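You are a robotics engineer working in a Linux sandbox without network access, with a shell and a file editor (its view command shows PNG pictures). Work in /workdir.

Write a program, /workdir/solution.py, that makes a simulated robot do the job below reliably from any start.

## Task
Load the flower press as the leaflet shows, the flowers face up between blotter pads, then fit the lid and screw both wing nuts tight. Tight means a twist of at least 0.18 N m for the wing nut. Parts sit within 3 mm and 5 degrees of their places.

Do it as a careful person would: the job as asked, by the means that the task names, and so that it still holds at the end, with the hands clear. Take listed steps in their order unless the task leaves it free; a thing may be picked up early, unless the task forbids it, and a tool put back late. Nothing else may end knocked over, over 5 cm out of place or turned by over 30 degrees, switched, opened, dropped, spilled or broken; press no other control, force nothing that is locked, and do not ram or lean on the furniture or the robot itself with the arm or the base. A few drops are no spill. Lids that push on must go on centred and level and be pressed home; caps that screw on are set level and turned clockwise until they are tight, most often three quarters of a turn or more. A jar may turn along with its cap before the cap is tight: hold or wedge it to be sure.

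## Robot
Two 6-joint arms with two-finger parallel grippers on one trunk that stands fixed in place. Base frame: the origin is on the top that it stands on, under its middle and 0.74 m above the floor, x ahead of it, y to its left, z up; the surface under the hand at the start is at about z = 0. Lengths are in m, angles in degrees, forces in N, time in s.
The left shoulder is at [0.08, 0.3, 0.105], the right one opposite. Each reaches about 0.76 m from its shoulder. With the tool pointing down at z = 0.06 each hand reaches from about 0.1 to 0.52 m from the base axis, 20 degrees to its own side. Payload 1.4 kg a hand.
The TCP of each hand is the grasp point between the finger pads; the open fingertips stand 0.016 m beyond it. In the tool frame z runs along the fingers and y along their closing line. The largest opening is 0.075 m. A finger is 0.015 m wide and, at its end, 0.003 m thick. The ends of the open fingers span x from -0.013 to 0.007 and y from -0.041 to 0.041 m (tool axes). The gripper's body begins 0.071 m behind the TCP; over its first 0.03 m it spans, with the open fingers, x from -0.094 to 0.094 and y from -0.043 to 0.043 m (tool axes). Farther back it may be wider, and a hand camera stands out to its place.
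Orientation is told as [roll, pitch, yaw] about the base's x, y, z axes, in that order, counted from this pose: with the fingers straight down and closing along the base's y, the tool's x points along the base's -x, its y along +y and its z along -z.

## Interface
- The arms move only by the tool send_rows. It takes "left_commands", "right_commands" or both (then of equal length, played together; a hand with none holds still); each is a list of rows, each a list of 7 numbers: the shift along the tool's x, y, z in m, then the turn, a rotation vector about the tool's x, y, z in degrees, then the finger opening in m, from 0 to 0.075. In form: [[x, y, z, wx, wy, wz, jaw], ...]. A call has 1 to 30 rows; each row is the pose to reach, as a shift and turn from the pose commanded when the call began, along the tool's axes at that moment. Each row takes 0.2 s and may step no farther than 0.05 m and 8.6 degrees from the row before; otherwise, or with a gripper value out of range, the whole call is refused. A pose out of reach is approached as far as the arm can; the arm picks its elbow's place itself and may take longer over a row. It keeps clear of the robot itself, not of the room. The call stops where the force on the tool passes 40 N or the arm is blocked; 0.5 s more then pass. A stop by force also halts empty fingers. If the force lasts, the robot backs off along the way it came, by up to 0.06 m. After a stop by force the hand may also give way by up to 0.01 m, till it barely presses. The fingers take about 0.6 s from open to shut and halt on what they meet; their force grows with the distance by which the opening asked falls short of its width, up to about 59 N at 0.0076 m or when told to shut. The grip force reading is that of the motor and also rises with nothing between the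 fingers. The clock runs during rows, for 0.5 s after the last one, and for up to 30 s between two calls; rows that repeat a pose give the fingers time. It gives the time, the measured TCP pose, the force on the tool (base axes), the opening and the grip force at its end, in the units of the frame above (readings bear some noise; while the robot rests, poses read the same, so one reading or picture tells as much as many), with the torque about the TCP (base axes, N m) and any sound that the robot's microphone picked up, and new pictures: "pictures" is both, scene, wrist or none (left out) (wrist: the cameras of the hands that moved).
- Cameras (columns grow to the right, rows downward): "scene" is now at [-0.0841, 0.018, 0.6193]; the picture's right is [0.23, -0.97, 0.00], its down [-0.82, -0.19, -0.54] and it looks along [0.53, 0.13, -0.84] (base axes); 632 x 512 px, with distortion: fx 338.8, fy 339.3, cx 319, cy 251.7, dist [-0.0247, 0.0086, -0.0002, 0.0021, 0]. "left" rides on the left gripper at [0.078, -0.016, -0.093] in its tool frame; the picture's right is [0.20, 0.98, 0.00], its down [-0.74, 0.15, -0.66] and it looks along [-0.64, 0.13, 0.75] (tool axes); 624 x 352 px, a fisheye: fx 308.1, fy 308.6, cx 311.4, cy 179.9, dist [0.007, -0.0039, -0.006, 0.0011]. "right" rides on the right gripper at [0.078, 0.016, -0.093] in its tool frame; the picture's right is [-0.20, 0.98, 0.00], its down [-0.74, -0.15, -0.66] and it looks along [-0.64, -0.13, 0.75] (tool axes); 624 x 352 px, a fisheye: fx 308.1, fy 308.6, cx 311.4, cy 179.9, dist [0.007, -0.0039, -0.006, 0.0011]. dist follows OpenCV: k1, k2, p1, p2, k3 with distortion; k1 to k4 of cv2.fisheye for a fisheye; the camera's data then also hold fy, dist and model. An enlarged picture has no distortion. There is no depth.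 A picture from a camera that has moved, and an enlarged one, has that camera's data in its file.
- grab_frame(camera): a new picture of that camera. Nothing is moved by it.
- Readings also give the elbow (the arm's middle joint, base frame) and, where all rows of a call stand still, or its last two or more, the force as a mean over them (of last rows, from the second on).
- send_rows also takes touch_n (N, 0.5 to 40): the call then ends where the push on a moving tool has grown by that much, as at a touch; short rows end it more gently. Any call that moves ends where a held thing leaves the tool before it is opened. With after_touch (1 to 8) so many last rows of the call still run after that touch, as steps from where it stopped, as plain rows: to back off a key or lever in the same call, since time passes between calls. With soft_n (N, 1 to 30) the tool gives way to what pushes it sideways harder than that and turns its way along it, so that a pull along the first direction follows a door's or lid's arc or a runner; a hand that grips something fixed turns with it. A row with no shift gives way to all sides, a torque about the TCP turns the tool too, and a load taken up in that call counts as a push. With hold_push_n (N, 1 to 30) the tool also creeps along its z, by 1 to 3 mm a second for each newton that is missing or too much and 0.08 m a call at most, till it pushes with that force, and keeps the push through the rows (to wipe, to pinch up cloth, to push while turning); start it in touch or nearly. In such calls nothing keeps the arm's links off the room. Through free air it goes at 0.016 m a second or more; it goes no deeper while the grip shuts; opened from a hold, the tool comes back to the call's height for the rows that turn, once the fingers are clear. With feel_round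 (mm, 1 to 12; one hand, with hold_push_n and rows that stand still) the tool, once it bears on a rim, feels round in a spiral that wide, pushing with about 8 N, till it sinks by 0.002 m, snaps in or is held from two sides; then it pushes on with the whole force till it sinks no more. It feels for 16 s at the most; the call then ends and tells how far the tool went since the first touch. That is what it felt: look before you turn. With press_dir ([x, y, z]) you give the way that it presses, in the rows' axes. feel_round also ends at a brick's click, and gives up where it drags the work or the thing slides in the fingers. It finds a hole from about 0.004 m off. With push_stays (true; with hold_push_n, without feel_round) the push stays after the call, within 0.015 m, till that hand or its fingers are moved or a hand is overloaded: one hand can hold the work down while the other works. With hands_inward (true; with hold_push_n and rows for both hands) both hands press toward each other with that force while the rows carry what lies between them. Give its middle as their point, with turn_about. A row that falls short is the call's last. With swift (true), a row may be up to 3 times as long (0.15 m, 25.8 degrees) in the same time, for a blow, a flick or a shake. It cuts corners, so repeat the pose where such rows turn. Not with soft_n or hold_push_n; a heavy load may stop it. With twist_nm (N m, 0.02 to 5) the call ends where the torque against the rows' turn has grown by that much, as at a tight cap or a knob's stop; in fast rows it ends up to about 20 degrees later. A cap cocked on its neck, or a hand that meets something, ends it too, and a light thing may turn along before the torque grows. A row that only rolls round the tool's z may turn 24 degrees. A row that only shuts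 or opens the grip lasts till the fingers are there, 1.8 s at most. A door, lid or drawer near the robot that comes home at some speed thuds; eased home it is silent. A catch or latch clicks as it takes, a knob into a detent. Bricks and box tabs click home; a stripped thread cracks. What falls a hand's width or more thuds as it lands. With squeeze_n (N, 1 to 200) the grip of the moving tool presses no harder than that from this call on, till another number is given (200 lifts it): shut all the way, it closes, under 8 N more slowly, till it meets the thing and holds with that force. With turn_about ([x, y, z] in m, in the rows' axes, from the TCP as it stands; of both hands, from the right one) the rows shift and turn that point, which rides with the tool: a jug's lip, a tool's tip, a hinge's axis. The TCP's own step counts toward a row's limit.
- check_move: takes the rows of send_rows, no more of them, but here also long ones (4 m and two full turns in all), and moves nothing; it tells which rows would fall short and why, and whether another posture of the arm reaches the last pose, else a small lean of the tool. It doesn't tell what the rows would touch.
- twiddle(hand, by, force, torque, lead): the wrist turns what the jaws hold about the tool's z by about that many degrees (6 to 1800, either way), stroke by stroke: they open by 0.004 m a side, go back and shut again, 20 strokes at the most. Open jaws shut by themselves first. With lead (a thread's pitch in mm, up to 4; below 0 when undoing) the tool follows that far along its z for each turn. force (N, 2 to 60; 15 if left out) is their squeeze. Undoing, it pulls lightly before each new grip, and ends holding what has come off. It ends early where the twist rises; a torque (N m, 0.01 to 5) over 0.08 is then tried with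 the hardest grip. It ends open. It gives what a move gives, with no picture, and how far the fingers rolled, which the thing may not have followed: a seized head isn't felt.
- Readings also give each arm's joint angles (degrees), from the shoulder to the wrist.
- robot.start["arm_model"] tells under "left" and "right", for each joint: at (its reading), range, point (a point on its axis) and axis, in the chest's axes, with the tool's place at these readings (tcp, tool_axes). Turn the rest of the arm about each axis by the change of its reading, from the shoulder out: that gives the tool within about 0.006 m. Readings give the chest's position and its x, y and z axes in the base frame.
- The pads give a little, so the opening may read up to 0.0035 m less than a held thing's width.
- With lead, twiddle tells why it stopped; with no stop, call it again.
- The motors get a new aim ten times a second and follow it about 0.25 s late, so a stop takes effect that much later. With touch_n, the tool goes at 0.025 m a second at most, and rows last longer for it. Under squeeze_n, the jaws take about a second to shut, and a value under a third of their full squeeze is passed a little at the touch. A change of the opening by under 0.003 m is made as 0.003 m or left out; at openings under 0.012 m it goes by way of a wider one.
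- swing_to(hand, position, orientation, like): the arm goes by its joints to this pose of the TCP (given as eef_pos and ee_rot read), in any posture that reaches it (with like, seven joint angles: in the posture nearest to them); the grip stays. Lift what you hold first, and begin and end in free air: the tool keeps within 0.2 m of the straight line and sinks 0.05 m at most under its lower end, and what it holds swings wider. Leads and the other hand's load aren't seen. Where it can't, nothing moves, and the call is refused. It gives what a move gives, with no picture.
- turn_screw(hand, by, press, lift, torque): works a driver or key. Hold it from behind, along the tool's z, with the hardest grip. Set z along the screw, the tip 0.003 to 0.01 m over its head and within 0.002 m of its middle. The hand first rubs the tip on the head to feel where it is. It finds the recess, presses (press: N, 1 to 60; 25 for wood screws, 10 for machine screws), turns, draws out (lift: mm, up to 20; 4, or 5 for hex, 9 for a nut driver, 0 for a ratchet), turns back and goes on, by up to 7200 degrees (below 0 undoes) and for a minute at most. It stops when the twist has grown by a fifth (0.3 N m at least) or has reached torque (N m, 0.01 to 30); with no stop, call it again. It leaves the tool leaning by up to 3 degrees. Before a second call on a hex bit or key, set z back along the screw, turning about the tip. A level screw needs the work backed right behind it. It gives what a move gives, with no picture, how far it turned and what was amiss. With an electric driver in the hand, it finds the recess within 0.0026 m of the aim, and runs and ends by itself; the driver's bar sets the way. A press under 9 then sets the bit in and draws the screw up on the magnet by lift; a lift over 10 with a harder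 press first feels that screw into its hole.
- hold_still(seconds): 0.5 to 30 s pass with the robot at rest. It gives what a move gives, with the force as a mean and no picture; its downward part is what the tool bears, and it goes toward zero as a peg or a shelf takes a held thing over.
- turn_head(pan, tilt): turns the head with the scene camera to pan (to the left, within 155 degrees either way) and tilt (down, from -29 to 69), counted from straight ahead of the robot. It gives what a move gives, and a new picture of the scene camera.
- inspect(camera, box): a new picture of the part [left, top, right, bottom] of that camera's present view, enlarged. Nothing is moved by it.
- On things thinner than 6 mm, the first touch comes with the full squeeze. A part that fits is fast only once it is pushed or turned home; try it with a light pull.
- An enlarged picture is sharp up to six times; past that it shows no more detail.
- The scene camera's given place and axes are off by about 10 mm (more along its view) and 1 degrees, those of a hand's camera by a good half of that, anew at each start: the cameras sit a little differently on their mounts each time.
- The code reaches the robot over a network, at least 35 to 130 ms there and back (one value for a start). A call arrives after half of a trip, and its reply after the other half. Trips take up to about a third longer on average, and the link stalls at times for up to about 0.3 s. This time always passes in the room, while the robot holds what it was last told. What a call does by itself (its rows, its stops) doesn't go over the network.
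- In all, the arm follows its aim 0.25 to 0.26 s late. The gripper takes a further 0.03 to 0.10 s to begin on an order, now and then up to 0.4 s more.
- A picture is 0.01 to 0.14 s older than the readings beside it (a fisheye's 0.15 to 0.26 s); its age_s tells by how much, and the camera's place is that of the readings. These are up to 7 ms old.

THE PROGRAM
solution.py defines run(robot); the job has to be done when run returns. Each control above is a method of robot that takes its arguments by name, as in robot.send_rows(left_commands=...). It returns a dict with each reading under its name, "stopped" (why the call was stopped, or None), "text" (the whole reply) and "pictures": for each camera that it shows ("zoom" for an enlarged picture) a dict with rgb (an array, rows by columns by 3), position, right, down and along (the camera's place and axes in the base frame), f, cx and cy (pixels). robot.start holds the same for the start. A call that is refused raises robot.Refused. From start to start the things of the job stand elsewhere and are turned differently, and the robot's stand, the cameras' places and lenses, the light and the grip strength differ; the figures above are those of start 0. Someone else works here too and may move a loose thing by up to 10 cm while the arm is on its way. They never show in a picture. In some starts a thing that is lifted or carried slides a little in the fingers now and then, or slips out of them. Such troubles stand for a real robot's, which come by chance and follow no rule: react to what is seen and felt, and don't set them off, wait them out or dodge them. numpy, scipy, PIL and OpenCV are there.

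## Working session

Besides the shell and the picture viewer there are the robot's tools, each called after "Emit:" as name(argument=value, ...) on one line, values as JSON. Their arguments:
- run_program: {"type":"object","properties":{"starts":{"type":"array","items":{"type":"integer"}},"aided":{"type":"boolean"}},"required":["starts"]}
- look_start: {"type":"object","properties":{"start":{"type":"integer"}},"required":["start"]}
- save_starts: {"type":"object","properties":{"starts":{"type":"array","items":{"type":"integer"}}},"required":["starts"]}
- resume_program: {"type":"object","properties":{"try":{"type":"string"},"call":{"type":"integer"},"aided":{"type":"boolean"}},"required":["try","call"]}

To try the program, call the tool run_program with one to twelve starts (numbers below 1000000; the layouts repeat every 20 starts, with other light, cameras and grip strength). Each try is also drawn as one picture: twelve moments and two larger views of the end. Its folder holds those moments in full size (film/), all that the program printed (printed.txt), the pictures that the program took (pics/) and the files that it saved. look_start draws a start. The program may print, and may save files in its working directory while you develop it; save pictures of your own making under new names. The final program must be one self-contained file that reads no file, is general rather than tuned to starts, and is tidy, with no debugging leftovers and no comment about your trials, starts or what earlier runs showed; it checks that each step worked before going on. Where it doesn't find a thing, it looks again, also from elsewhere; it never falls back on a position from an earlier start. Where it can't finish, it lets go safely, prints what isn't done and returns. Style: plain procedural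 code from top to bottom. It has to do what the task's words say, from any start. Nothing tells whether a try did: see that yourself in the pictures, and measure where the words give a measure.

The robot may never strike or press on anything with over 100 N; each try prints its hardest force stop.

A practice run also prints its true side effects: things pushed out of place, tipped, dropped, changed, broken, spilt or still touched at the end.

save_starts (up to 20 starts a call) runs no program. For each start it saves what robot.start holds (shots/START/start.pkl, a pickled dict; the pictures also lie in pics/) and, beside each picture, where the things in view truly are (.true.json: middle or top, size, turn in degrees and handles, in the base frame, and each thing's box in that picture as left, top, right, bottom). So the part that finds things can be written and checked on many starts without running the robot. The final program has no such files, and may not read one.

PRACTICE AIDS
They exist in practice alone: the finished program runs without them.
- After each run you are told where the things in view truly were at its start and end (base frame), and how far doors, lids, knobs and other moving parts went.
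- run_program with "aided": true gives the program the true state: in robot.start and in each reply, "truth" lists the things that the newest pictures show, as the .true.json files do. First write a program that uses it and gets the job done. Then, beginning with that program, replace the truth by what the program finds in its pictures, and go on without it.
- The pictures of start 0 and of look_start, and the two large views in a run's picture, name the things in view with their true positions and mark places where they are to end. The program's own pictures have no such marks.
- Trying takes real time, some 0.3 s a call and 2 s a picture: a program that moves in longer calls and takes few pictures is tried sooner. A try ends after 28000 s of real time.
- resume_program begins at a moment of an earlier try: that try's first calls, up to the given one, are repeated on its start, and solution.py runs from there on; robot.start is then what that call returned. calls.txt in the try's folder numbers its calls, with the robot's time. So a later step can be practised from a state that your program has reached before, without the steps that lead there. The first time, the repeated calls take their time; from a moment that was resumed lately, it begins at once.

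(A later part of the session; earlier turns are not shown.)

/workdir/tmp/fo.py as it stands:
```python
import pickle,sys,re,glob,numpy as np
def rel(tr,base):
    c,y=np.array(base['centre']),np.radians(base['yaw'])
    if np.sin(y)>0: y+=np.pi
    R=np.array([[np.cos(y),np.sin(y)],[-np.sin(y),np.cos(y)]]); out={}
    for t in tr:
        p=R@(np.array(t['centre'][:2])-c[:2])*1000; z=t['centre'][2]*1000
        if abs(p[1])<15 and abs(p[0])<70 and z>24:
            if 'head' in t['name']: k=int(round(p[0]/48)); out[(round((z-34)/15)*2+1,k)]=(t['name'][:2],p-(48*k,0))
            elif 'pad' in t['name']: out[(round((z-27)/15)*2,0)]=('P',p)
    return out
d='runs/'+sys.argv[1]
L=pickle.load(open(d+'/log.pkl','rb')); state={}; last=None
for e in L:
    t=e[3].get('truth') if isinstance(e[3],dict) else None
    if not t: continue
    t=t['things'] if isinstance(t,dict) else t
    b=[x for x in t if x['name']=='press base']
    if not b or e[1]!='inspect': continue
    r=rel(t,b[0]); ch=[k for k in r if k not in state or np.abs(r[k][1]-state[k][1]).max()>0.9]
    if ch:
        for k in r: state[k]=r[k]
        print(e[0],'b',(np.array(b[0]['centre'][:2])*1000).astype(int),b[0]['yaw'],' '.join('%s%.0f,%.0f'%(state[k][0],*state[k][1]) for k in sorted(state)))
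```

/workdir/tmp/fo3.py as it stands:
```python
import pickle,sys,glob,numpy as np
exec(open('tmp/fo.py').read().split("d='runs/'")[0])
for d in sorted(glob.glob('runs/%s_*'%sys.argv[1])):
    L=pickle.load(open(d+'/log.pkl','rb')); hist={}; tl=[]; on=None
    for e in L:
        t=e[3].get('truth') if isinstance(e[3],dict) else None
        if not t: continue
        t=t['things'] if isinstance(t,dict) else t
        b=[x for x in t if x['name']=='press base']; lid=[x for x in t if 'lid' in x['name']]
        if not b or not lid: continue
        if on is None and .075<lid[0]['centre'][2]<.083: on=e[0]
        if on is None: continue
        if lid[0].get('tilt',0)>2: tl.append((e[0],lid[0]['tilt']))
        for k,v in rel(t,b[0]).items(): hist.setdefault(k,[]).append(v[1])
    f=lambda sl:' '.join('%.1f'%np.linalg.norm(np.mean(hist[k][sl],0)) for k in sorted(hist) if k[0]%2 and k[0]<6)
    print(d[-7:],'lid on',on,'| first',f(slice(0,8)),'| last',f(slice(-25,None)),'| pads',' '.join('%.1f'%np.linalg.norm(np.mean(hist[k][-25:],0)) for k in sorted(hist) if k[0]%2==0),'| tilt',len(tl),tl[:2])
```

```bash
cd /workdir; cat src/80_nuts.py
```

```text
# ---------------------------------------------------------------- wing nuts

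PITCH, BOLT_END_R, CHAMFER, CLEARANCE = 0.001, 0.002, 0.0018, 0.00045
NUT_LEAN, FLAT = 12 * DEG, 22.5 * DEG
NUT_TILTS = np.array([0, 90, 121]) * DEG
NUT_LOOSE = (0.006, 0.006, 0.003, 5 * DEG, 5 * DEG, 15 * DEG)
STANDING = (0.006, 0.006, 0.0003, 1 * DEG, 1 * DEG, 15 * DEG)
NUT_HELD = (0.002, 0.002, 0.001, 4 * DEG, 4 * DEG, 4 * DEG)
THREADED = (0.004, 0.004, 0.0005, 1 * DEG, 1 * DEG, 15 * DEG)
STIFFNESS = 80.0
BEARERS = np.array([False, True, True, False, False, False])
# The wrist's reading at the twist asked for, its own friction included.
TIGHT = 0.18 + 0.12


def nut_view(arm, place):
    return hand_view(arm, box_corners(0.03, 0.03, -0.015, 0.022) + place)


def see_nut(view, T, spread, **options):
    fit = fit_nut(view, T, spread, **options)
    keep("nut", view, T0=T, T=fit.T)
    dbg("nut %.2f %.2f" % (fit.cover, fit.snug), mm(gap(fit.T, T)), mm(fit.T[:3, 3]), "yaw %.0f" % (heading(fit.T) / DEG))
    if fit.cover < 0.8 or fit.snug < 0.6:
        raise Mishap("the nut is not where it was")
    return fit.T


def see_loose_nut(arm, place):
    """Fits a nut that stands, or lies on its side, near a place."""
    view, floors = nut_view(arm, place), (BOARD_TOP, 0.0)
    near = spots(view, "brass", place, (0.025, 0.025), place[2] + 0.007, 0.009, 0.2)
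    place = np.r_[near[0].p[:2], place[2]] if near else place
    T = see_nut(view, pose(p=place), NUT_LOOSE, floors=floors, tilts=NUT_TILTS)
    z = min(floors, key=lambda z: abs(z - T[2, 3]))
    if T[2, 2] > np.cos(5 * DEG) and abs(z - T[2, 3]) < 0.004:
        T = see_nut(view, level(*T[:2, 3], z, heading(T)), STANDING)
    return T


def is_lying(T):
    return T[2, 2] < 0.7


def nut_grip(arm, nut, T):
    """The way in which a hand takes a nut: best by its hub; a lying one by its wing tips, with a far lean."""
    if is_lying(T):
        place, back = apply(T, 0.0145 * UP), np.arctan2(-T[1, 2], -T[0, 2])
        tip_z = apply(T, np.vstack(nut_parts()))[:, 2].min() + 0.0008
        ways = [(back, SCOOP_LEAN, 0), (back + np.pi, -0.85 * SCOOP_LEAN, 0.5)]
    else:
        place, tip_z = T[:3, 3], T[2, 3] + 0.0015
        ways = [(heading(T) + quarter * 90 * DEG, lean, 2 * (quarter % 2) + 3 * abs(lean - NUT_LEAN))
                for quarter in range(4) for lean in np.arange(0, 25, 4) * DEG]
    points, options = obstacles(nut), []
    for yaw, lean, cost in ways:
        grip = hand_over(place, tip_z, yaw, lean)
        cost += 0.1 * abs(wrap(yaw - azimuth(arm, place))) + 2 * (arm is job.right) + 0.6 * failures_at(place, arm.name)
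        options.append(Bag(T=grip, arm=arm, cost=cost + crowding(arm, grip, NUT_JAW, points)))
    return first_in_reach(arm, options, 4 * DEG)


def take_nut(nut):
    """Picks up a nut; gives the hand that holds it and its pose in that hand."""
    T, arm = level(*nut.p[:2], BOARD_TOP, azimuth(job.left, nut.p)), None
    for looks in range(5):
        grips = [nut_grip(hand, nut, T) for hand in job.arms]
        grip = min(filter(None, grips), key=lambda grip: grip.cost, default=None)
        if grip is None:
            raise Mishap("the nut lies out of reach")
        if grip.arm is arm and (looks == 4 or np.linalg.norm(gap(grip.T, tool(arm))[3:]) < 12 * DEG):
            break
        arm = grip.arm
        park(job.right if arm is job.left else job.left)
        travel(arm, above(arm, grip.T, 0.03), None if apart(tool(arm)[:3, 3], nut.p) > 0.05 else 0.08,
               exact=True, jaw=NUT_JAW)
        T = see_loose_nut(arm, np.r_[T[:2, 3], BOARD_TOP])
    dbg("grip", arm.name, "cost %.1f lean %.0f" % (grip.cost, tilt(grip.T) / DEG))
    approach(arm, grip.T, 0.0008, 0.014)
    grip_nut(arm)
    forget(nut)
    return arm, nut_in_hand(arm, T)


def grip_nut(arm):
    width = set_jaw(arm, 0.0, squeeze_n=200)
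    dbg("width", width)
    if min(abs(width - 2 * HUB_R + 0.001), abs(width - 0.0322)) > 0.0025:
        raise Mishap("the nut was not gripped")


def nut_in_hand(arm, T):
    """The pose in the hand of a nut that the fingers have centred."""
    hold = inverse(tool(arm)) @ T
    hold[1, 3] = 0
    return hold


def turned(T, place, angle):
    """The pose turned about the upright through a place."""
    R = spin(angle * UP)
    return pose(R @ T[:3, :3], place + R @ (T[:3, 3] - place))


def arc(T, place, angle, drift=np.zeros(3), step=7 * DEG):
    """Poses that turn the tool about the upright through a place, which drifts meanwhile."""
    count = int(abs(angle) / step) + 1
    return [nudged(turned(T, place, share * angle), np.r_[share * drift, 0, 0, 0])
            for share in np.arange(1, count + 1) / count]


def see_bolt(view, tip):
    """Where the tip of a bolt truly is, by its steel against the lid; None if it does not show."""
    away = unit((tip - view.T[:3, 3]) * [1, 1, 0])
    end = oval((0, 0, 0), BOLT_END_R, BOLT_END_R, 30, RED_ENDS, True)
    edges = [straight(-0.007 * UP, -0.002 * UP, side * np.cross(away, UP), RED_ENDS, 0.0005, -BOLT_R)
             for side in (-1, 1)]
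    fit = fit_shape(view, pose(p=tip), np.vstack(edges + [end[unit(end[:, :3]) @ away > 0.6]]),
                    (0.003, 0.003, 1e-5, 1e-3, 1e-3, 1e-3), WIDE_SEARCH)
    dbg("bolt %.2f" % fit.share, fit.count, mm(fit.T[:3, 3] - tip))
    return fit.T[:3, 3] if fit.share > 0.6 and fit.count > 17 else None


def sinking(offset):
    """How far a nut that is off the middle of a bolt sinks before it rests on the chamfer."""
    return CHAMFER * np.clip(1 - (offset - CLEARANCE) / (BOLT_R - BOLT_END_R), 0, 1)


def set_nut_on(side, hold):
    """Lowers the held nut on to a bolt till it finds the thread; gives its pose in the hand.

    The depth at which a try ends tells how far off it was, and so where to aim next.
    """
    arm, tip = job.left, bolt_tip(side)

    def over(place, turn):
        T = pose(p=place + 0.0012 * UP) @ inverse(hold)
        return turned(T, place, azimuth(arm, tip) + turn - facing(T))

    turn = next((turn for turn in np.arange(90, 0, -10) * DEG
                 if reach(arm, raised(over(tip, turn), 0.014), 4 * DEG) is not None), 0)
    travel(arm, above(arm, over(tip, turn), 0.013), step=0.025, exact=True)
    shifts = ground_grid((0, 0), 0.0025, 0.0025, 0, 0.0001)
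    belief, low, off = np.exp(-0.5 * (shifts ** 2).sum(-1) / 0.0006 ** 2), None, np.zeros(3)
    for _ in range(12):
        view = nut_view(arm, (tool(arm) @ hold)[:3, 3])
        hold, seen = inverse(tool(arm)) @ see_nut(view, tool(arm) @ hold, NUT_HELD), see_bolt(view, tip)
        if seen is None and low is None:
            raise Mishap("the bolt is not where it was")
        if seen is None and off[2] < -0.7 * CHAMFER:
            # The bolt has come up with the nut, which had caught the thread after all.
            move(arm, [low], 0.003)
            return hold
        tip = tip if seen is None else seen
        aim = tip + shifts.reshape(-1, 3)[cv2.GaussianBlur(belief, (0, 0), 3).argmax()]
        approach(arm, over(aim, turn), 0.0004, 0.009, hold[:3, 3], 0.005)
        move(arm, [raised(tool(arm), -0.007)], 0.002)
        low = tool(arm)
        dbg("sunk", mm((low @ hold)[:3, 3] - tip), "aim", mm(aim - tip), arm.reply["left_contact_force"])
        fit = fit_nut(nut_view(arm, tip), low @ hold, NUT_HELD)
        hold = inverse(low) @ fit.T if fit.cover > 0.8 else hold
        off = (low @ hold)[:3, 3] - tip
        dbg("   seen %.2f" % fit.cover, mm(off))
        if off[2] < -CHAMFER - 0.0004 and arm.width > 0.008:
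            return hold
        offset = np.linalg.norm((shifts - off)[..., :2], axis=-1)
        belief *= 0.05 + np.exp(-0.5 * ((off[2] + sinking(offset)) / 0.0006) ** 2)
        belief *= 0.1 + ramp(offset, 0.0002, 0.0007)
        move(arm, [raised(low, 0.008), above(arm, over(tip, turn), 0.013)], 0.004, exact=True)
    raise Mishap("the nut would not go on to its bolt")


def start_nut(side):
    """Fetches a nut and starts it on a bolt, or first stands it where the left hand can take its hub."""
    nut = find_thing("nut")
    try:
        arm, hold = take_nut(nut)
        if is_lying(tool(arm) @ hold):
            tip_over(arm, -1.3 * SCOOP_LEAN * np.sign(lean_of(tool(arm))), 0.016)
        elif arm is job.right or arm.width > 0.02:
            twist, way = heading(tool(arm) @ hold) - facing(tool(arm)), azimuth(job.left, next(free_places())[0])
            put_aside(arm, lambda yaw: abs(wrap(yaw + twist - way, np.pi)))
        else:
            hold = set_nut_on(side, hold)
            T = tool(arm) @ hold
            job.nuts_on[side] = Bag(T=T, home=T[:3, 3], z=T[2, 3], heights=T[2:3, 3], grip_z=0.0025, stiff=False,
                                    tight=False, missed=0)
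            return hold
    except Mishap as mishap:
        dbg("MISHAP", mishap)
        job.failures += [(nut.p, arm.name) for arm in job.arms if not arm.parked]
        forget(nut)
        for arm in job.arms:
            if not arm.parked:
                put_aside(arm)
    return None


def bearing_down(arm, force):
    """By how much shoulder and elbow must be commanded on for the hand to press down with a force."""
    T, places, axes = chain(arm, posture(arm))
    torque = -force * BEARERS * jacobian(T[:3, 3], places, axes)[2]
    return torque / STIFFNESS + lag_along(arm, np.sign(torque))


def turn_nut(nut, hold, lowest):
    """Turns the held nut clockwise as far as the arm can, down to a height at most, and lets it go.

    Once the nut is on the lid the hand bears down, so that the press does not turn along.
    """
    arm, close = job.left, nut.z < stack_top() + (0.003 if nut.stiff else 0.0005)
    T, place = tool(arm), (tool(arm) @ hold)[:3, 3]
    angle = min(wrap(facing(T) - azimuth(arm, place)) + 90 * DEG, 2 * np.pi * (nut.z - lowest) / PITCH)
    angle = max(angle, 25 * DEG)
    while angle > 0 and reach(arm, turned(T, place, -angle), 3 * DEG) is None:
        angle -= 3 * DEG
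    drift = np.r_[(nut.home - place)[:2], -0.0005 - PITCH * angle / (2 * np.pi)]
    path = [posture_for(arm, goal) for goal in arc(T, place, -angle, drift, (5 if close else 7) * DEG)]
    commands, motor, _ = commands_for(arm, path)
    if close:
        down = arm.motor + bearing_down(arm, 7)
        commands = [np.where(BEARERS, down + q - posture(arm), command) for q, command in zip(path, commands)]
        play(arm, [down] * 2)
    free = send(arm, commands + [commands[-1]] * 2 + [motor + lag_along(arm, 0)], twist_nm=0.09)
    dbg("turned", free, "%.0f" % (angle / DEG), "z %.1f" % (nut.z * 1000), arm.width, arm.reply["left_contact_force"], arm.reply["left_wrist_torque"], mm(apply(tool(arm), (0, 0, TIP))))
    nut.stiff = not free
    if nut.stiff:
        arm.command = read_pose(arm.reply, arm.name)
        nut.tight = close and wind_up(hold)
    sunk = PITCH * ((facing(T) - facing(tool(arm)) + 0.5) % (2 * np.pi) - 0.5) / (2 * np.pi)
    nut.z, nut.heights = nut.z - sunk, nut.heights - sunk
    nut.T = level(*(tool(arm) @ hold)[:2, 3], nut.z, heading(tool(arm) @ hold))
    set_jaw(arm, WING_JAW)
    get_in_step(arm)


def wind_up(hold):
    """Bears down and winds the wrist up against the held nut in small steps; tells whether it got tight."""
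    arm = job.left
    T, place, q0 = tool(arm), (tool(arm) @ hold)[:3, 3], posture(arm)
    down, lead, twists = arm.motor + bearing_down(arm, 8), 3.5 * DEG, [0.0, 0.0]
    play(arm, [down] * 3)
    while len(twists) < 16 and twists[-1] < TIGHT + 0.14 and min(twists[-2:]) < TIGHT + 0.03:
        q = reach(arm, turned(T, place, wrap(facing(tool(arm)) - facing(T)) - lead), 1.5 * DEG)
        if q is None:
            break
        play(arm, [down + q - q0] * 4)
        dbg("   push %.1f" % (lead / DEG), "yaw %.1f" % (facing(tool(arm)) / DEG), arm.width, arm.reply["left_contact_force"], arm.reply["left_wrist_torque"], mm(apply(tool(arm), (0, 0, TIP))))
        twists.append(arm.reply["left_wrist_torque"][2])
        lead = min(lead + 0.5 * DEG, 5.5 * DEG)
    play(arm, [arm.motor + lag_along(arm, 0)] * 2)
    return twists[-1] >= TIGHT + 0.14 or min(twists[-2:]) >= TIGHT + 0.03


def grip_for_stroke(nut):
    """The pose, on two flats of the nut's eight-sided hub, from which the hand can turn farthest clockwise."""
    arm, place = job.left, nut.T[:3, 3]
    way, tip_z = azimuth(arm, place), max(nut.z, stack_top() - 0.0015) + nut.grip_z
    turns = wrap(heading(nut.T) + np.array([-FLAT, FLAT]) - way - 15 * DEG, np.pi) + 15 * DEG
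    for turn in sorted(turns, reverse=True):
        grip = hand_over(place, tip_z, way + turn, NUT_LEAN)
        if reach(arm, raised(grip, 0.003), 2.5 * DEG) is not None:
            return grip
    raise Mishap("the nut lies out of reach")


def see_nut_on_bolt(nut, place):
    """Looks at a nut on its bolt. Its height shows by how deep the far rim of the bolt's end lies in the hub."""
    view, rim = nut_view(job.left, place), ring(BOLT_END_R, 0, 60)
    nut.T = see_nut(view, level(*place[:2], nut.z, 0), THREADED, floors=[nut.z])
    rim = rim[rim @ unit((place - view.T[:3, 3]) * [1, 1, 0]) > 0.8 * BOLT_END_R]
    heights = nut.z + np.arange(-0.003, 0.002, 0.00005)
    rims = apply(nut.T, HUB_H * UP) + rim + (BOLT_TOP - HUB_H - heights)[:, None, None] * UP
    edge = gaussian_filter1d(sample(np.log(view.rgb[..., 2]), project(view, rims)).mean(1), 4, order=1)
    dbg("   height %.2f est %.2f edge %.2f" % (1000 * heights[edge.argmax()], 1000 * nut.z, edge.max()))
    if edge.max() > 0.1 and heights[edge.argmax()] > stack_top() + 0.001:
        nut.heights = np.r_[nut.heights[-4:], heights[edge.argmax()]]
        nut.z = np.median(nut.heights)


def grip_on_bolt(nut):
    """Turns the open hand back round a nut and grips its hub; gives the nut's pose in the hand."""
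    arm, tips = job.left, pose(p=(0, 0, TIP))
    for looks in range(5):
        place, grip = nut.T[:3, 3], grip_for_stroke(nut)
        miss = np.abs(gap(grip @ tips, tool(arm) @ tips))
        dbg("   miss", mm(miss), "turn %.0f" % (wrap(facing(grip) - azimuth(arm, place)) / DEG))
        if looks and np.all(miss < np.array([0.002, 0.002, 0.001, 0.05, 0.05, 0.12]) * (0.8 + 0.2 * looks)):
            break
        back = wrap(facing(tool(arm)) - azimuth(arm, place)) - wrap(facing(grip) - azimuth(arm, place))
        move(arm, in_reach(arm, arc(raised(grip, 0.003), place, back))[::-1] + [grip], exact=True, jaw=WING_JAW)
        see_nut_on_bolt(nut, place)
    try:
        grip_nut(arm)
    except Mishap:
        nut.grip_z = max(0.0, nut.grip_z - 0.0008)
        raise
    return nut_in_hand(arm, nut.T)


def go_to_nut(side):
    """Brings the open hand down round a nut that sits on its bolt."""
    arm, nut, tip = job.left, job.nuts_on[side], bolt_tip(side)
    travel(arm, hand_over(tip, nut.z + 0.022, azimuth(arm, tip), NUT_LEAN), exact=True, jaw=WING_JAW)
    try:
        see_nut_on_bolt(nut, tip)
    except Mishap:
        nut.missed += 1
        if nut.missed > 1:
            del job.nuts_on[side]
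        raise
    nut.home, nut.missed = nut.T[:3, 3], 0
    move(arm, [hand_over(nut.home, nut.z + 0.007, azimuth(arm, tip), NUT_LEAN)], 0.008)


def leave_nut(place):
    """Lifts the open hand off a nut, facing outward, as it reaches highest so."""
    arm = job.left
    T = raised(tool(arm), 0.005)
    way = arc(T, place, wrap(azimuth(arm, place) - facing(T)))
    move(arm, in_reach(arm, way) + way_up(arm, way[-1], job.travel_z))


def screw_down(side, z):
    """Works the nut of one bolt down to just under a height, or till it is tight; fetches it first if need be."""
    lowest = z - 0.00035
    for _ in attempts(10, "a wing nut could not be screwed down"):
        try:
            look_at_press()
            if side in job.nuts_on:
                go_to_nut(side)
            else:
                job.wanted["nut"] = 2 - len(job.nuts_on)
                hold = start_nut(side)
                if hold is None:
                    continue
                turn_nut(job.nuts_on[side], hold, lowest)
            nut = job.nuts_on[side]
            for _ in attempts(40, "a wing nut is stuck on its bolt"):
                if nut.tight or nut.z < z:
                    return leave_nut(nut.T[:3, 3])
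                turn_nut(nut, grip_on_bolt(nut), lowest)
        except Mishap as mishap:
            dbg("MISHAP", mishap)
            if job.left.jaw == 0:
                set_jaw(job.left, WING_JAW)
            back_off(job.left)


def add_nuts():
    """Screws both nuts down till they are tight. They go by turns, as a lid that tilts would shift the flowers."""
    job.travel_z, nuts = 0.14, job.nuts_on
    for clearance in (0.0042, 0.0015):
        for side in (1, -1):
            screw_down(side, stack_top() + clearance)
    for _ in attempts(40, "a wing nut turns on without getting tight"):
        loose = sorted((side for side in nuts if not nuts[side].tight), key=lambda side: nuts[side].z)
        if not loose:
            return
        aim = nuts[loose[0]].z - 0.00002 if len(loose) > 1 else nuts[loose[0]].z - 0.0003
        screw_down(loose[-1], aim)
```

```bash
cd /workdir; cat tmp/fo6.py; python3 tmp/fo6.py 049_start81 670 730; sed -n 560,581p runs/049_start81/dbg.txt | cut -c1-200; ls runs/049_start81/views | tail -60 | tr '\n' ' '
```

```text
import pickle,sys,glob,numpy as np
exec(open('tmp/fo.py').read().split("d='runs/'")[0])
d='runs/'+sys.argv[1]; a,b_=int(sys.argv[2]),int(sys.argv[3])
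L=pickle.load(open(d+'/log.pkl','rb')); last=None
for e in L:
    if not a<=e[0]<=b_: continue
    t=e[3].get('truth') if isinstance(e[3],dict) else None
    if not t: continue
    t=t['things'] if isinstance(t,dict) else t
    b=[x for x in t if x['name']=='press base']
    if not b: continue
    r=rel(t,b[0]); lid=[x for x in t if 'lid' in x['name']]; nuts=[x for x in t if 'nut' in x['name']]
    s='b%s %s lid %s %s t%s | '%((np.array(b[0]['centre'][:2])*1000).round().astype(int),b[0]['yaw'],lid and (np.array(lid[0]['centre'])*1000).round().astype(int),lid and lid[0]['yaw'],lid and lid[0].get('tilt'))+' '.join('%s%.0f,%.0f'%(r[k][0][0],*r[k][1]) for k in sorted(r) if k[0]%2)+' | '+' '.join('%d/%d'%(n['centre'][2]*1000,n['yaw']) for n in nuts)
    if s!=last: print(e[0],e[1][:4],s)
    last=s
670 send b[325 123] -92.0 lid [326 123  81] -92.0 t0 | y1,0 y0,0 y1,2 p1,0 p0,0 p-0,2 p1,-1 p-0,1 p0,1 | 97/-159
671 send b[325 123] -92.0 lid [326 123  81] -92.0 t0 | y1,0 y0,0 y1,2 p2,0 p0,0 p-0,2 p1,-1 p-0,1 p0,1 | 96/50
681 send b[326 124] -92.0 lid [326 123  81] -92.0 t0 | y2,0 y1,-1 y2,1 p2,-1 p1,-1 p0,1 p2,-1 p1,0 p0,-0 | 96/50
682 send b[326 124] -92.0 lid [326 123  81] -92.0 t0 | y2,-1 y1,-1 y2,1 p2,-1 p1,-1 p1,-0 p2,-2 p1,0 p0,-1 | 96/50
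683 send b[326 124] -92.0 lid [326 123  81] -92.0 t0 | y2,-1 y1,-1 y2,1 p2,-1 p1,-1 p1,1 p2,-2 p1,0 p0,-0 | 96/50
687 send b[326 124] -93.0 lid [327 123  81] -93.0 t0 | y2,-0 y1,-1 y2,2 p2,-0 p1,0 p1,2 p2,-1 p1,0 p1,1 | 96/49
688 send b[326 124] -93.0 lid [327 123  81] -93.0 t0 | y2,1 y1,-1 y2,2 p3,-0 p1,0 p1,2 p2,-1 p1,0 p0,1 | 96/49
700 send b[326 124] -93.0 lid [326 123  81] -93.0 t0 | y2,1 y1,-1 y2,2 p2,-0 p1,0 p1,2 p1,-1 p1,0 p-1,0 | 96/49
701 send b[326 124] -93.0 lid [326 123  81] -93.0 t0 | y2,1 y1,-1 y2,2 p3,-0 p1,0 p0,1 p0,-2 p0,0 p-5,-1 | 96/-113
702 send b[326 124] -93.0 lid [326 123  81] -93.0 t0 | y2,1 y1,-1 y2,2 p3,-0 p0,0 p0,1 p0,-2 p0,0 p-5,-1 | 96/-113
711 send b[326 124] -93.0 lid [326 124  81] -93.0 t0 | y2,-0 y1,-1 y2,2 p3,-0 p0,-1 p-1,0 p0,-2 p0,0 p-5,-1 | 96/-113
712 send b[326 124] -93.0 lid [326 124  81] -93.0 t0 | y2,-0 y1,-1 y2,2 p3,-0 p0,-1 p-1,0 p0,-2 p0,0 p-6,-1 | 96/-113
713 send b[326 124] -93.0 lid [326 124  81] -92.0 t0 | y2,-0 y1,-1 y2,2 p3,-0 p0,-1 p-1,0 p-1,-2 p0,0 p-11,-2 | 96/-113
724 send b[326 125] -93.0 lid [326 125  81] -93.0 t0 | y3,-0 y1,-1 y3,1 p3,-0 p0,-1 p-1,0 p0,-2 p0,0 p-10,-2 | 96/-113
726 send b[326 124] -93.0 lid [326 125  81] -92.0 t0 | y2,-0 y0,-1 y2,2 p2,-0 p-1,-1 p-2,0 p-1,-2 p-1,-0 p-11,-1 | 95/98
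727 send b[326 124] -93.0 lid [326 125  81] -92.0 t0 | y2,-0 y0,-1 y2,2 p2,-0 p-1,-1 p-2,0 p-1,-2 p-1,-0 p-11,-1 | 95/67
[658 2894s] turned True 152 z 87.6 0.0127 [0.9, -0.6, 0.4] [0.1, 0.08, 0.09] [324.11 205.93  91.51]
[660 2899s] CHECKPOINT nut_660
[660 2899s] SCREW 1 87.1
[662 2904s] press 1.00 58 [ 0.68  2.16  0.41 -0.02  0.01 -0.28]
[664 2908s] nut 0.99 1.00 [-1.15  0.13  0.42  0.13 -0.26 22.2 ] [317.48  39.97  87.62] yaw 22
[664 2908s]    height 87.30 est 87.20 edge 0.21
[665 2909s]    miss [ 0.1   0.06  5.12  0.03  0.08 89.61] turn 90
[667 2915s] nut 0.99 0.98 [ 0.75 -1.25  0.4  -0.37 -0.42 20.75] [318.23  38.72  87.6 ] yaw 21
[667 2915s]    height 87.20 est 87.20 edge 0.21
[667 2915s]    miss [1.15 1.76 1.12 0.15 0.2  1.25] turn 88
[669 2918s] nut 0.99 0.97 [ 0.05  0.34  0.35 -0.31 -0.36 21.07] [318.29  39.06  87.55] yaw 21
[669 2918s]    height 87.20 est 87.20 edge 0.21
[669 2918s]    miss [0.97 0.2  0.9  0.27 0.34 0.34] turn 89
[670 2922s] width 0.0127
[671 2963s] turned True 151 z 87.2 0.0127 [-1.0, 1.4, 0.3] [0.04, -0.12, 0.03] [318.79  40.25  91.56]
[673 2968s] CHECKPOINT nut_673
[673 2968s] SCREW -1 86.8
[675 2972s] press 1.00 58 [ 0.18 -0.16  0.44 -0.02  0.01  0.06]
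[677 2977s] nut 0.99 0.92 [ -0.38  -0.71   0.28  -0.07   0.34 120.36] [324.15 204.88  87.44] yaw 120
[677 2977s]    height 87.35 est 87.15 edge 0.22
[678 2979s]    miss [ 0.64  1.09  5.08  0.22  0.21 18.11] turn -18
[680 2982s] nut 0.99 0.89 [  0.11  -0.12   0.29   0.     0.42 120.28] [324.26 204.75  87.44] yaw 120
0564_127_nut.pkl 0570_128_nut.pkl 0576_129_press.pkl 0578_130_nut.pkl 0581_131_nut.pkl 0583_132_nut.pkl 0589_133_nut.pkl 0591_134_nut.pkl 0593_135_nut.pkl 0599_136_nut.pkl 0601_137_nut.pkl 0607_138_nut.pkl 0609_139_nut.pkl 0615_140_nut.pkl 0617_141_nut.pkl 0623_142_press.pkl 0625_143_nut.pkl 0628_144_nut.pkl 0634_145_nut.pkl 0640_146_nut.pkl 0646_147_nut.pkl 0648_148_nut.pkl 0654_149_nut.pkl 0656_150_nut.pkl 0662_151_press.pkl 0664_152_nut.pkl 0667_153_nut.pkl 0669_154_nut.pkl 0675_155_press.pkl 0677_156_nut.pkl 0680_157_nut.pkl 0686_158_nut.pkl 0692_159_press.pkl 0694_160_nut.pkl 0697_161_nut.pkl 0699_162_nut.pkl 0705_163_press.pkl 0707_164_nut.pkl 0710_165_nut.pkl 0718_166_press.pkl 0720_167_nut.pkl 0723_168_nut.pkl 0731_169_press.pkl 0733_170_nut.pkl 0736_171_nut.pkl 0738_172_nut.pkl 0762_173_press.pkl 0764_174_nut.pkl 0767_175_nut.pkl 0775_176_press.pkl 0777_177_nut.pkl 0780_178_nut.pkl 0787_179_nut.pkl 0811_180_press.pkl 0813_181_nut.pkl 0816_182_nut.pkl 0829_183_press.pkl 0831_184_nut.pkl 0834_185_nut.pkl 0846_186_press.pkl 
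```

```bash
cd /workdir; cat tmp/fo.py; python3 tmp/fo3.py 049; python3 tmp/fo6.py 049_start81 730 900 | tail -30
```

```text
import pickle,sys,re,glob,numpy as np
def rel(tr,base):
    c,y=np.array(base['centre']),np.radians(base['yaw'])
    if np.sin(y)>0: y+=np.pi
    R=np.array([[np.cos(y),np.sin(y)],[-np.sin(y),np.cos(y)]]); out={}
    for t in tr:
        p=R@(np.array(t['centre'][:2])-c[:2])*1000; z=t['centre'][2]*1000
        if abs(p[1])<15 and abs(p[0])<70 and z>24:
            if 'head' in t['name']: k=int(round(p[0]/48)); out[(round((z-34)/15)*2+1,k)]=(t['name'][:2],p-(48*k,0))
            elif 'pad' in t['name']: out[(round((z-27)/15)*2,0)]=('P',p)
    return out
d='runs/'+sys.argv[1]
L=pickle.load(open(d+'/log.pkl','rb')); state={}; last=None
for e in L:
    t=e[3].get('truth') if isinstance(e[3],dict) else None
    if not t: continue
    t=t['things'] if isinstance(t,dict) else t
    b=[x for x in t if x['name']=='press base']
    if not b or e[1]!='inspect': continue
    r=rel(t,b[0]); ch=[k for k in r if k not in state or np.abs(r[k][1]-state[k][1]).max()>0.9]
    if ch:
        for k in r: state[k]=r[k]
        print(e[0],'b',(np.array(b[0]['centre'][:2])*1000).astype(int),b[0]['yaw'],' '.join('%s%.0f,%.0f'%(state[k][0],*state[k][1]) for k in sorted(state)))
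start72 lid on 486 | first 1.0 1.0 1.0 0.0 1.0 1.4 1.0 1.0 1.0 | last 0.7 1.0 1.6 0.7 2.0 0.3 1.4 1.4 1.6 | pads 1.0 1.1 2.2 2.0 | tilt 0 []
start73 lid on 443 | first 0.8 0.0 0.2 1.0 1.0 1.5 2.3 1.0 0.2 | last 1.5 1.0 1.1 0.7 1.0 0.6 2.0 1.7 0.7 | pads 1.0 1.1 1.7 1.1 | tilt 0 []
start74 lid on 392 | first 1.0 1.4 1.0 1.0 1.0 0.0 1.0 1.0 1.0 | last 0.7 0.7 1.9 0.9 1.6 1.2 1.9 2.0 1.9 | pads 0.5 1.0 1.5 1.1 | tilt 0 []
start75 lid on 378 | first 0.0 1.0 0.0 0.0 0.0 1.4 1.0 0.0 1.0 | last 0.4 1.4 0.9 0.9 1.1 0.7 1.6 1.5 2.0 | pads 0.0 1.0 0.0 1.0 | tilt 0 []
start76 lid on 411 | first 1.0 1.0 1.0 1.4 1.4 1.4 1.0 0.0 0.9 | last 1.9 1.0 1.2 2.0 2.5 1.5 2.0 1.0 2.1 | pads 0.3 2.2 1.0 1.4 | tilt 0 []
start77 lid on 382 | first 1.0 1.0 1.0 1.4 1.4 1.0 0.0 1.0 1.0 | last 0.4 1.5 1.6 3.1 2.7 1.6 3.4 2.5 1.0 | pads 0.5 1.8 1.8 1.8 | tilt 0 []
start78 lid on 390 | first 2.0 1.0 1.4 2.0 0.0 1.0 2.0 1.0 1.0 | last 0.9 0.3 0.8 1.3 0.6 1.3 1.8 1.3 0.2 | pads 0.0 1.0 1.0 1.7 | tilt 0 []
start79 lid on 380 | first 1.0 1.4 1.0 1.0 0.0 1.0 1.0 1.0 1.0 | last 1.2 1.6 1.1 1.4 1.0 0.9 0.9 1.1 0.0 | pads 1.1 1.5 0.5 1.1 | tilt 0 []
start80 lid on 472 | first 1.4 1.0 1.4 1.0 1.0 0.0 1.0 1.4 0.0 | last 2.2 1.0 1.8 2.3 1.9 0.5 1.0 2.2 0.9 | pads 1.0 0.9 0.1 0.7 | tilt 0 []
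start81 lid on 463 | first 1.0 1.0 1.4 1.0 1.0 1.4 0.1 1.0 1.0 | last 2.0 1.5 2.0 2.9 1.0 1.7 2.0 1.0 9.8 | pads 1.4 1.0 1.0 1.4 | tilt 0 []
start82 lid on 381 | first 0.2 1.0 1.3 1.0 1.0 1.2 1.8 1.0 1.2 | last 1.2 1.1 0.8 1.1 0.4 0.5 0.6 1.1 0.5 | pads 1.1 0.4 1.1 1.6 | tilt 0 []
start83 lid on 397 | first 1.0 2.2 1.0 0.0 1.4 1.4 1.4 1.4 2.2 | last 0.5 1.1 1.6 1.4 1.9 0.6 0.9 1.6 0.5 | pads 0.6 1.9 0.5 1.6 | tilt 0 []
741 send b[326 124] -93.0 lid [327 125  80] -93.0 t0 | y1,-0 y0,-1 y2,2 p2,-0 p-1,-0 p-2,0 p-1,-2 p-1,1 p-11,-1 | 95/67
742 send b[326 124] -93.0 lid [327 125  80] -93.0 t0 | y2,-0 y0,-1 y2,2 p2,-0 p-1,-0 p-2,0 p-1,-2 p-1,1 p-11,-1 | 95/67
744 send b[326 124] -93.0 lid [327 125  80] -92.0 t0 | y2,-0 y0,-1 y2,2 p2,-0 p-1,-0 p-2,0 p-1,-2 p-1,-0 p-11,-1 | 95/67
745 send b[326 125] -93.0 lid [327 125  80] -92.0 t0 | y2,-0 y1,-1 y3,2 p3,-0 p0,0 p-1,0 p0,-2 p0,0 p-10,-1 | 95/67
748 send b[326 125] -93.0 lid [326 125  80] -92.0 t0 | y2,-0 y1,-1 y3,2 p3,-0 p0,0 p-1,0 p0,-2 p0,0 p-10,-1 | 95/67
751 send b[326 125] -93.0 lid [326 125  80] -92.0 t0 | y2,1 y1,-1 y3,2 p3,-0 p0,0 p-1,0 p0,-2 p0,0 p-10,-1 | 95/67
754 send b[326 125] -93.0 lid [327 125  80] -92.0 t0 | y2,1 y1,-1 y3,2 p3,-0 p0,0 p-1,0 p0,-2 p0,0 p-10,-1 | 95/67
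756 send b[326 125] -93.0 lid [327 125  80] -92.0 t0 | y2,1 y1,-1 y2,2 p3,-0 p0,0 p-1,0 p0,-2 p0,0 p-10,-1 | 95/67
768 send b[326 125] -93.0 lid [326 125  80] -93.0 t0 | y2,-0 y1,-1 y2,1 p3,-0 p0,-1 p-2,0 p-1,-2 p0,0 p-11,-1 | 95/67
770 send b[326 125] -93.0 lid [326 125  80] -93.0 t0 | y2,1 y1,-1 y2,2 p3,-0 p0,0 p-1,0 p-1,-2 p0,0 p-11,-1 | 95/-84
771 send b[326 125] -93.0 lid [326 125  80] -93.0 t0 | y2,1 y1,-1 y2,2 p3,-0 p0,-1 p-1,0 p-1,-2 p0,0 p-11,-1 | 95/-109
781 send b[326 126] -93.0 lid [326 126  80] -92.0 t0 | y2,-0 y1,-1 y2,2 p3,-0 p0,-1 p-1,0 p-1,-2 p0,0 p-11,-1 | 95/-108
782 send b[326 126] -93.0 lid [326 126  80] -92.0 t0 | y2,-0 y0,-1 y2,2 p3,-0 p0,-1 p-2,0 p-1,-2 p0,0 p-11,-1 | 95/-108
783 send b[326 126] -93.0 lid [327 126  80] -93.0 t0 | y2,1 y0,-1 y2,2 p3,-0 p0,0 p-2,0 p-1,-2 p0,0 p-11,-1 | 95/-108
784 send b[326 126] -93.0 lid [327 126  80] -93.0 t0 | y2,1 y0,-1 y1,2 p3,-0 p0,0 p-2,0 p-1,-2 p0,0 p-10,-1 | 95/-108
785 send b[326 126] -93.0 lid [327 126  80] -93.0 t0 | y2,1 y0,0 y1,2 p3,-0 p0,0 p-2,0 p-1,-2 p0,0 p-10,-1 | 95/-108
788 send b[326 126] -93.0 lid [327 126  80] -93.0 t0 | y2,1 y0,0 y1,2 p3,1 p0,0 p-1,0 p-1,-1 p-0,1 p-10,-1 | 95/-109
793 send b[326 126] -93.0 lid [327 126  80] -93.0 t0 | y2,1 y0,0 y1,2 p3,1 p0,0 p-2,0 p-1,-1 p-0,1 p-10,-1 | 95/-109
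798 send b[327 126] -93.0 lid [327 126  80] -93.0 t0 | y2,-0 y0,-1 y1,1 p3,-0 p-1,-1 p-2,-1 p-1,-2 p0,0 p-10,-2 | 95/-109
800 send b[327 126] -93.0 lid [327 126  80] -93.0 t0 | y2,-0 y-1,-1 y1,1 p2,-0 p-1,-1 p-2,-1 p-1,-2 p0,0 p-11,-2 | 95/-109
801 send b[327 126] -93.0 lid [327 127  80] -93.0 t0 | y2,-0 y-1,-1 y1,1 p2,-0 p-1,-1 p-2,-1 p-1,-2 p-1,-0 p-11,-2 | 95/-109
803 send b[327 127] -93.0 lid [327 127  80] -93.0 t0 | y3,-0 y0,-1 y2,1 p3,-0 p0,-1 p-1,-1 p0,-2 p0,0 p-10,-2 | 95/-109
804 send b[327 127] -93.0 lid [327 127  80] -93.0 t0 | y2,-0 y0,-1 y2,1 p3,-0 p0,-1 p-1,-1 p0,-2 p0,0 p-10,-2 | 95/-109
807 send b[327 127] -93.0 lid [327 127  80] -93.0 t0 | y2,-0 y0,-1 y1,1 p3,-0 p0,-1 p-1,-1 p0,-2 p0,0 p-9,-2 | 95/-109
817 send b[326 127] -94.0 lid [327 127  80] -93.0 t0 | y2,-0 y-1,-0 y1,2 p3,-0 p0,0 p-1,1 p-0,-1 p0,0 p-10,-0 | 95/-109
819 send b[330 126] -95.0 lid [330 126  80] -95.0 t0 | y2,-0 y-1,-1 y0,1 p3,0 p0,-1 p-2,-1 p-1,-1 p0,-1 p-10,-3 | 95/-151
823 send b[330 126] -96.0 lid [330 126  80] -95.0 t0 | y2,-1 y-1,-1 y0,2 p3,-1 p0,-1 p-2,-0 p-1,-2 p0,-1 p-10,-2 | 95/-151
825 send b[330 126] -96.0 lid [330 126  80] -95.0 t0 | y2,-1 y-1,-1 y0,2 p3,-1 p0,-1 p-2,-0 p-0,-2 p0,-1 p-10,-2 | 95/-151
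826 swin b[330 126] -96.0 lid [330 126  80] -95.0 t0 | y2,-1 y-1,-0 y0,2 p3,-1 p0,-1 p-2,-0 p-0,-2 p0,-1 p-10,-2 | 95/-151
836 send b[330 126] -96.0 lid [330 126  80] -95.0 t0 | y2,-1 y-2,-0 y0,2 p3,-1 p0,-1 p-2,-0 p-0,-2 p0,-1 p-10,-2 | 95/-151
```

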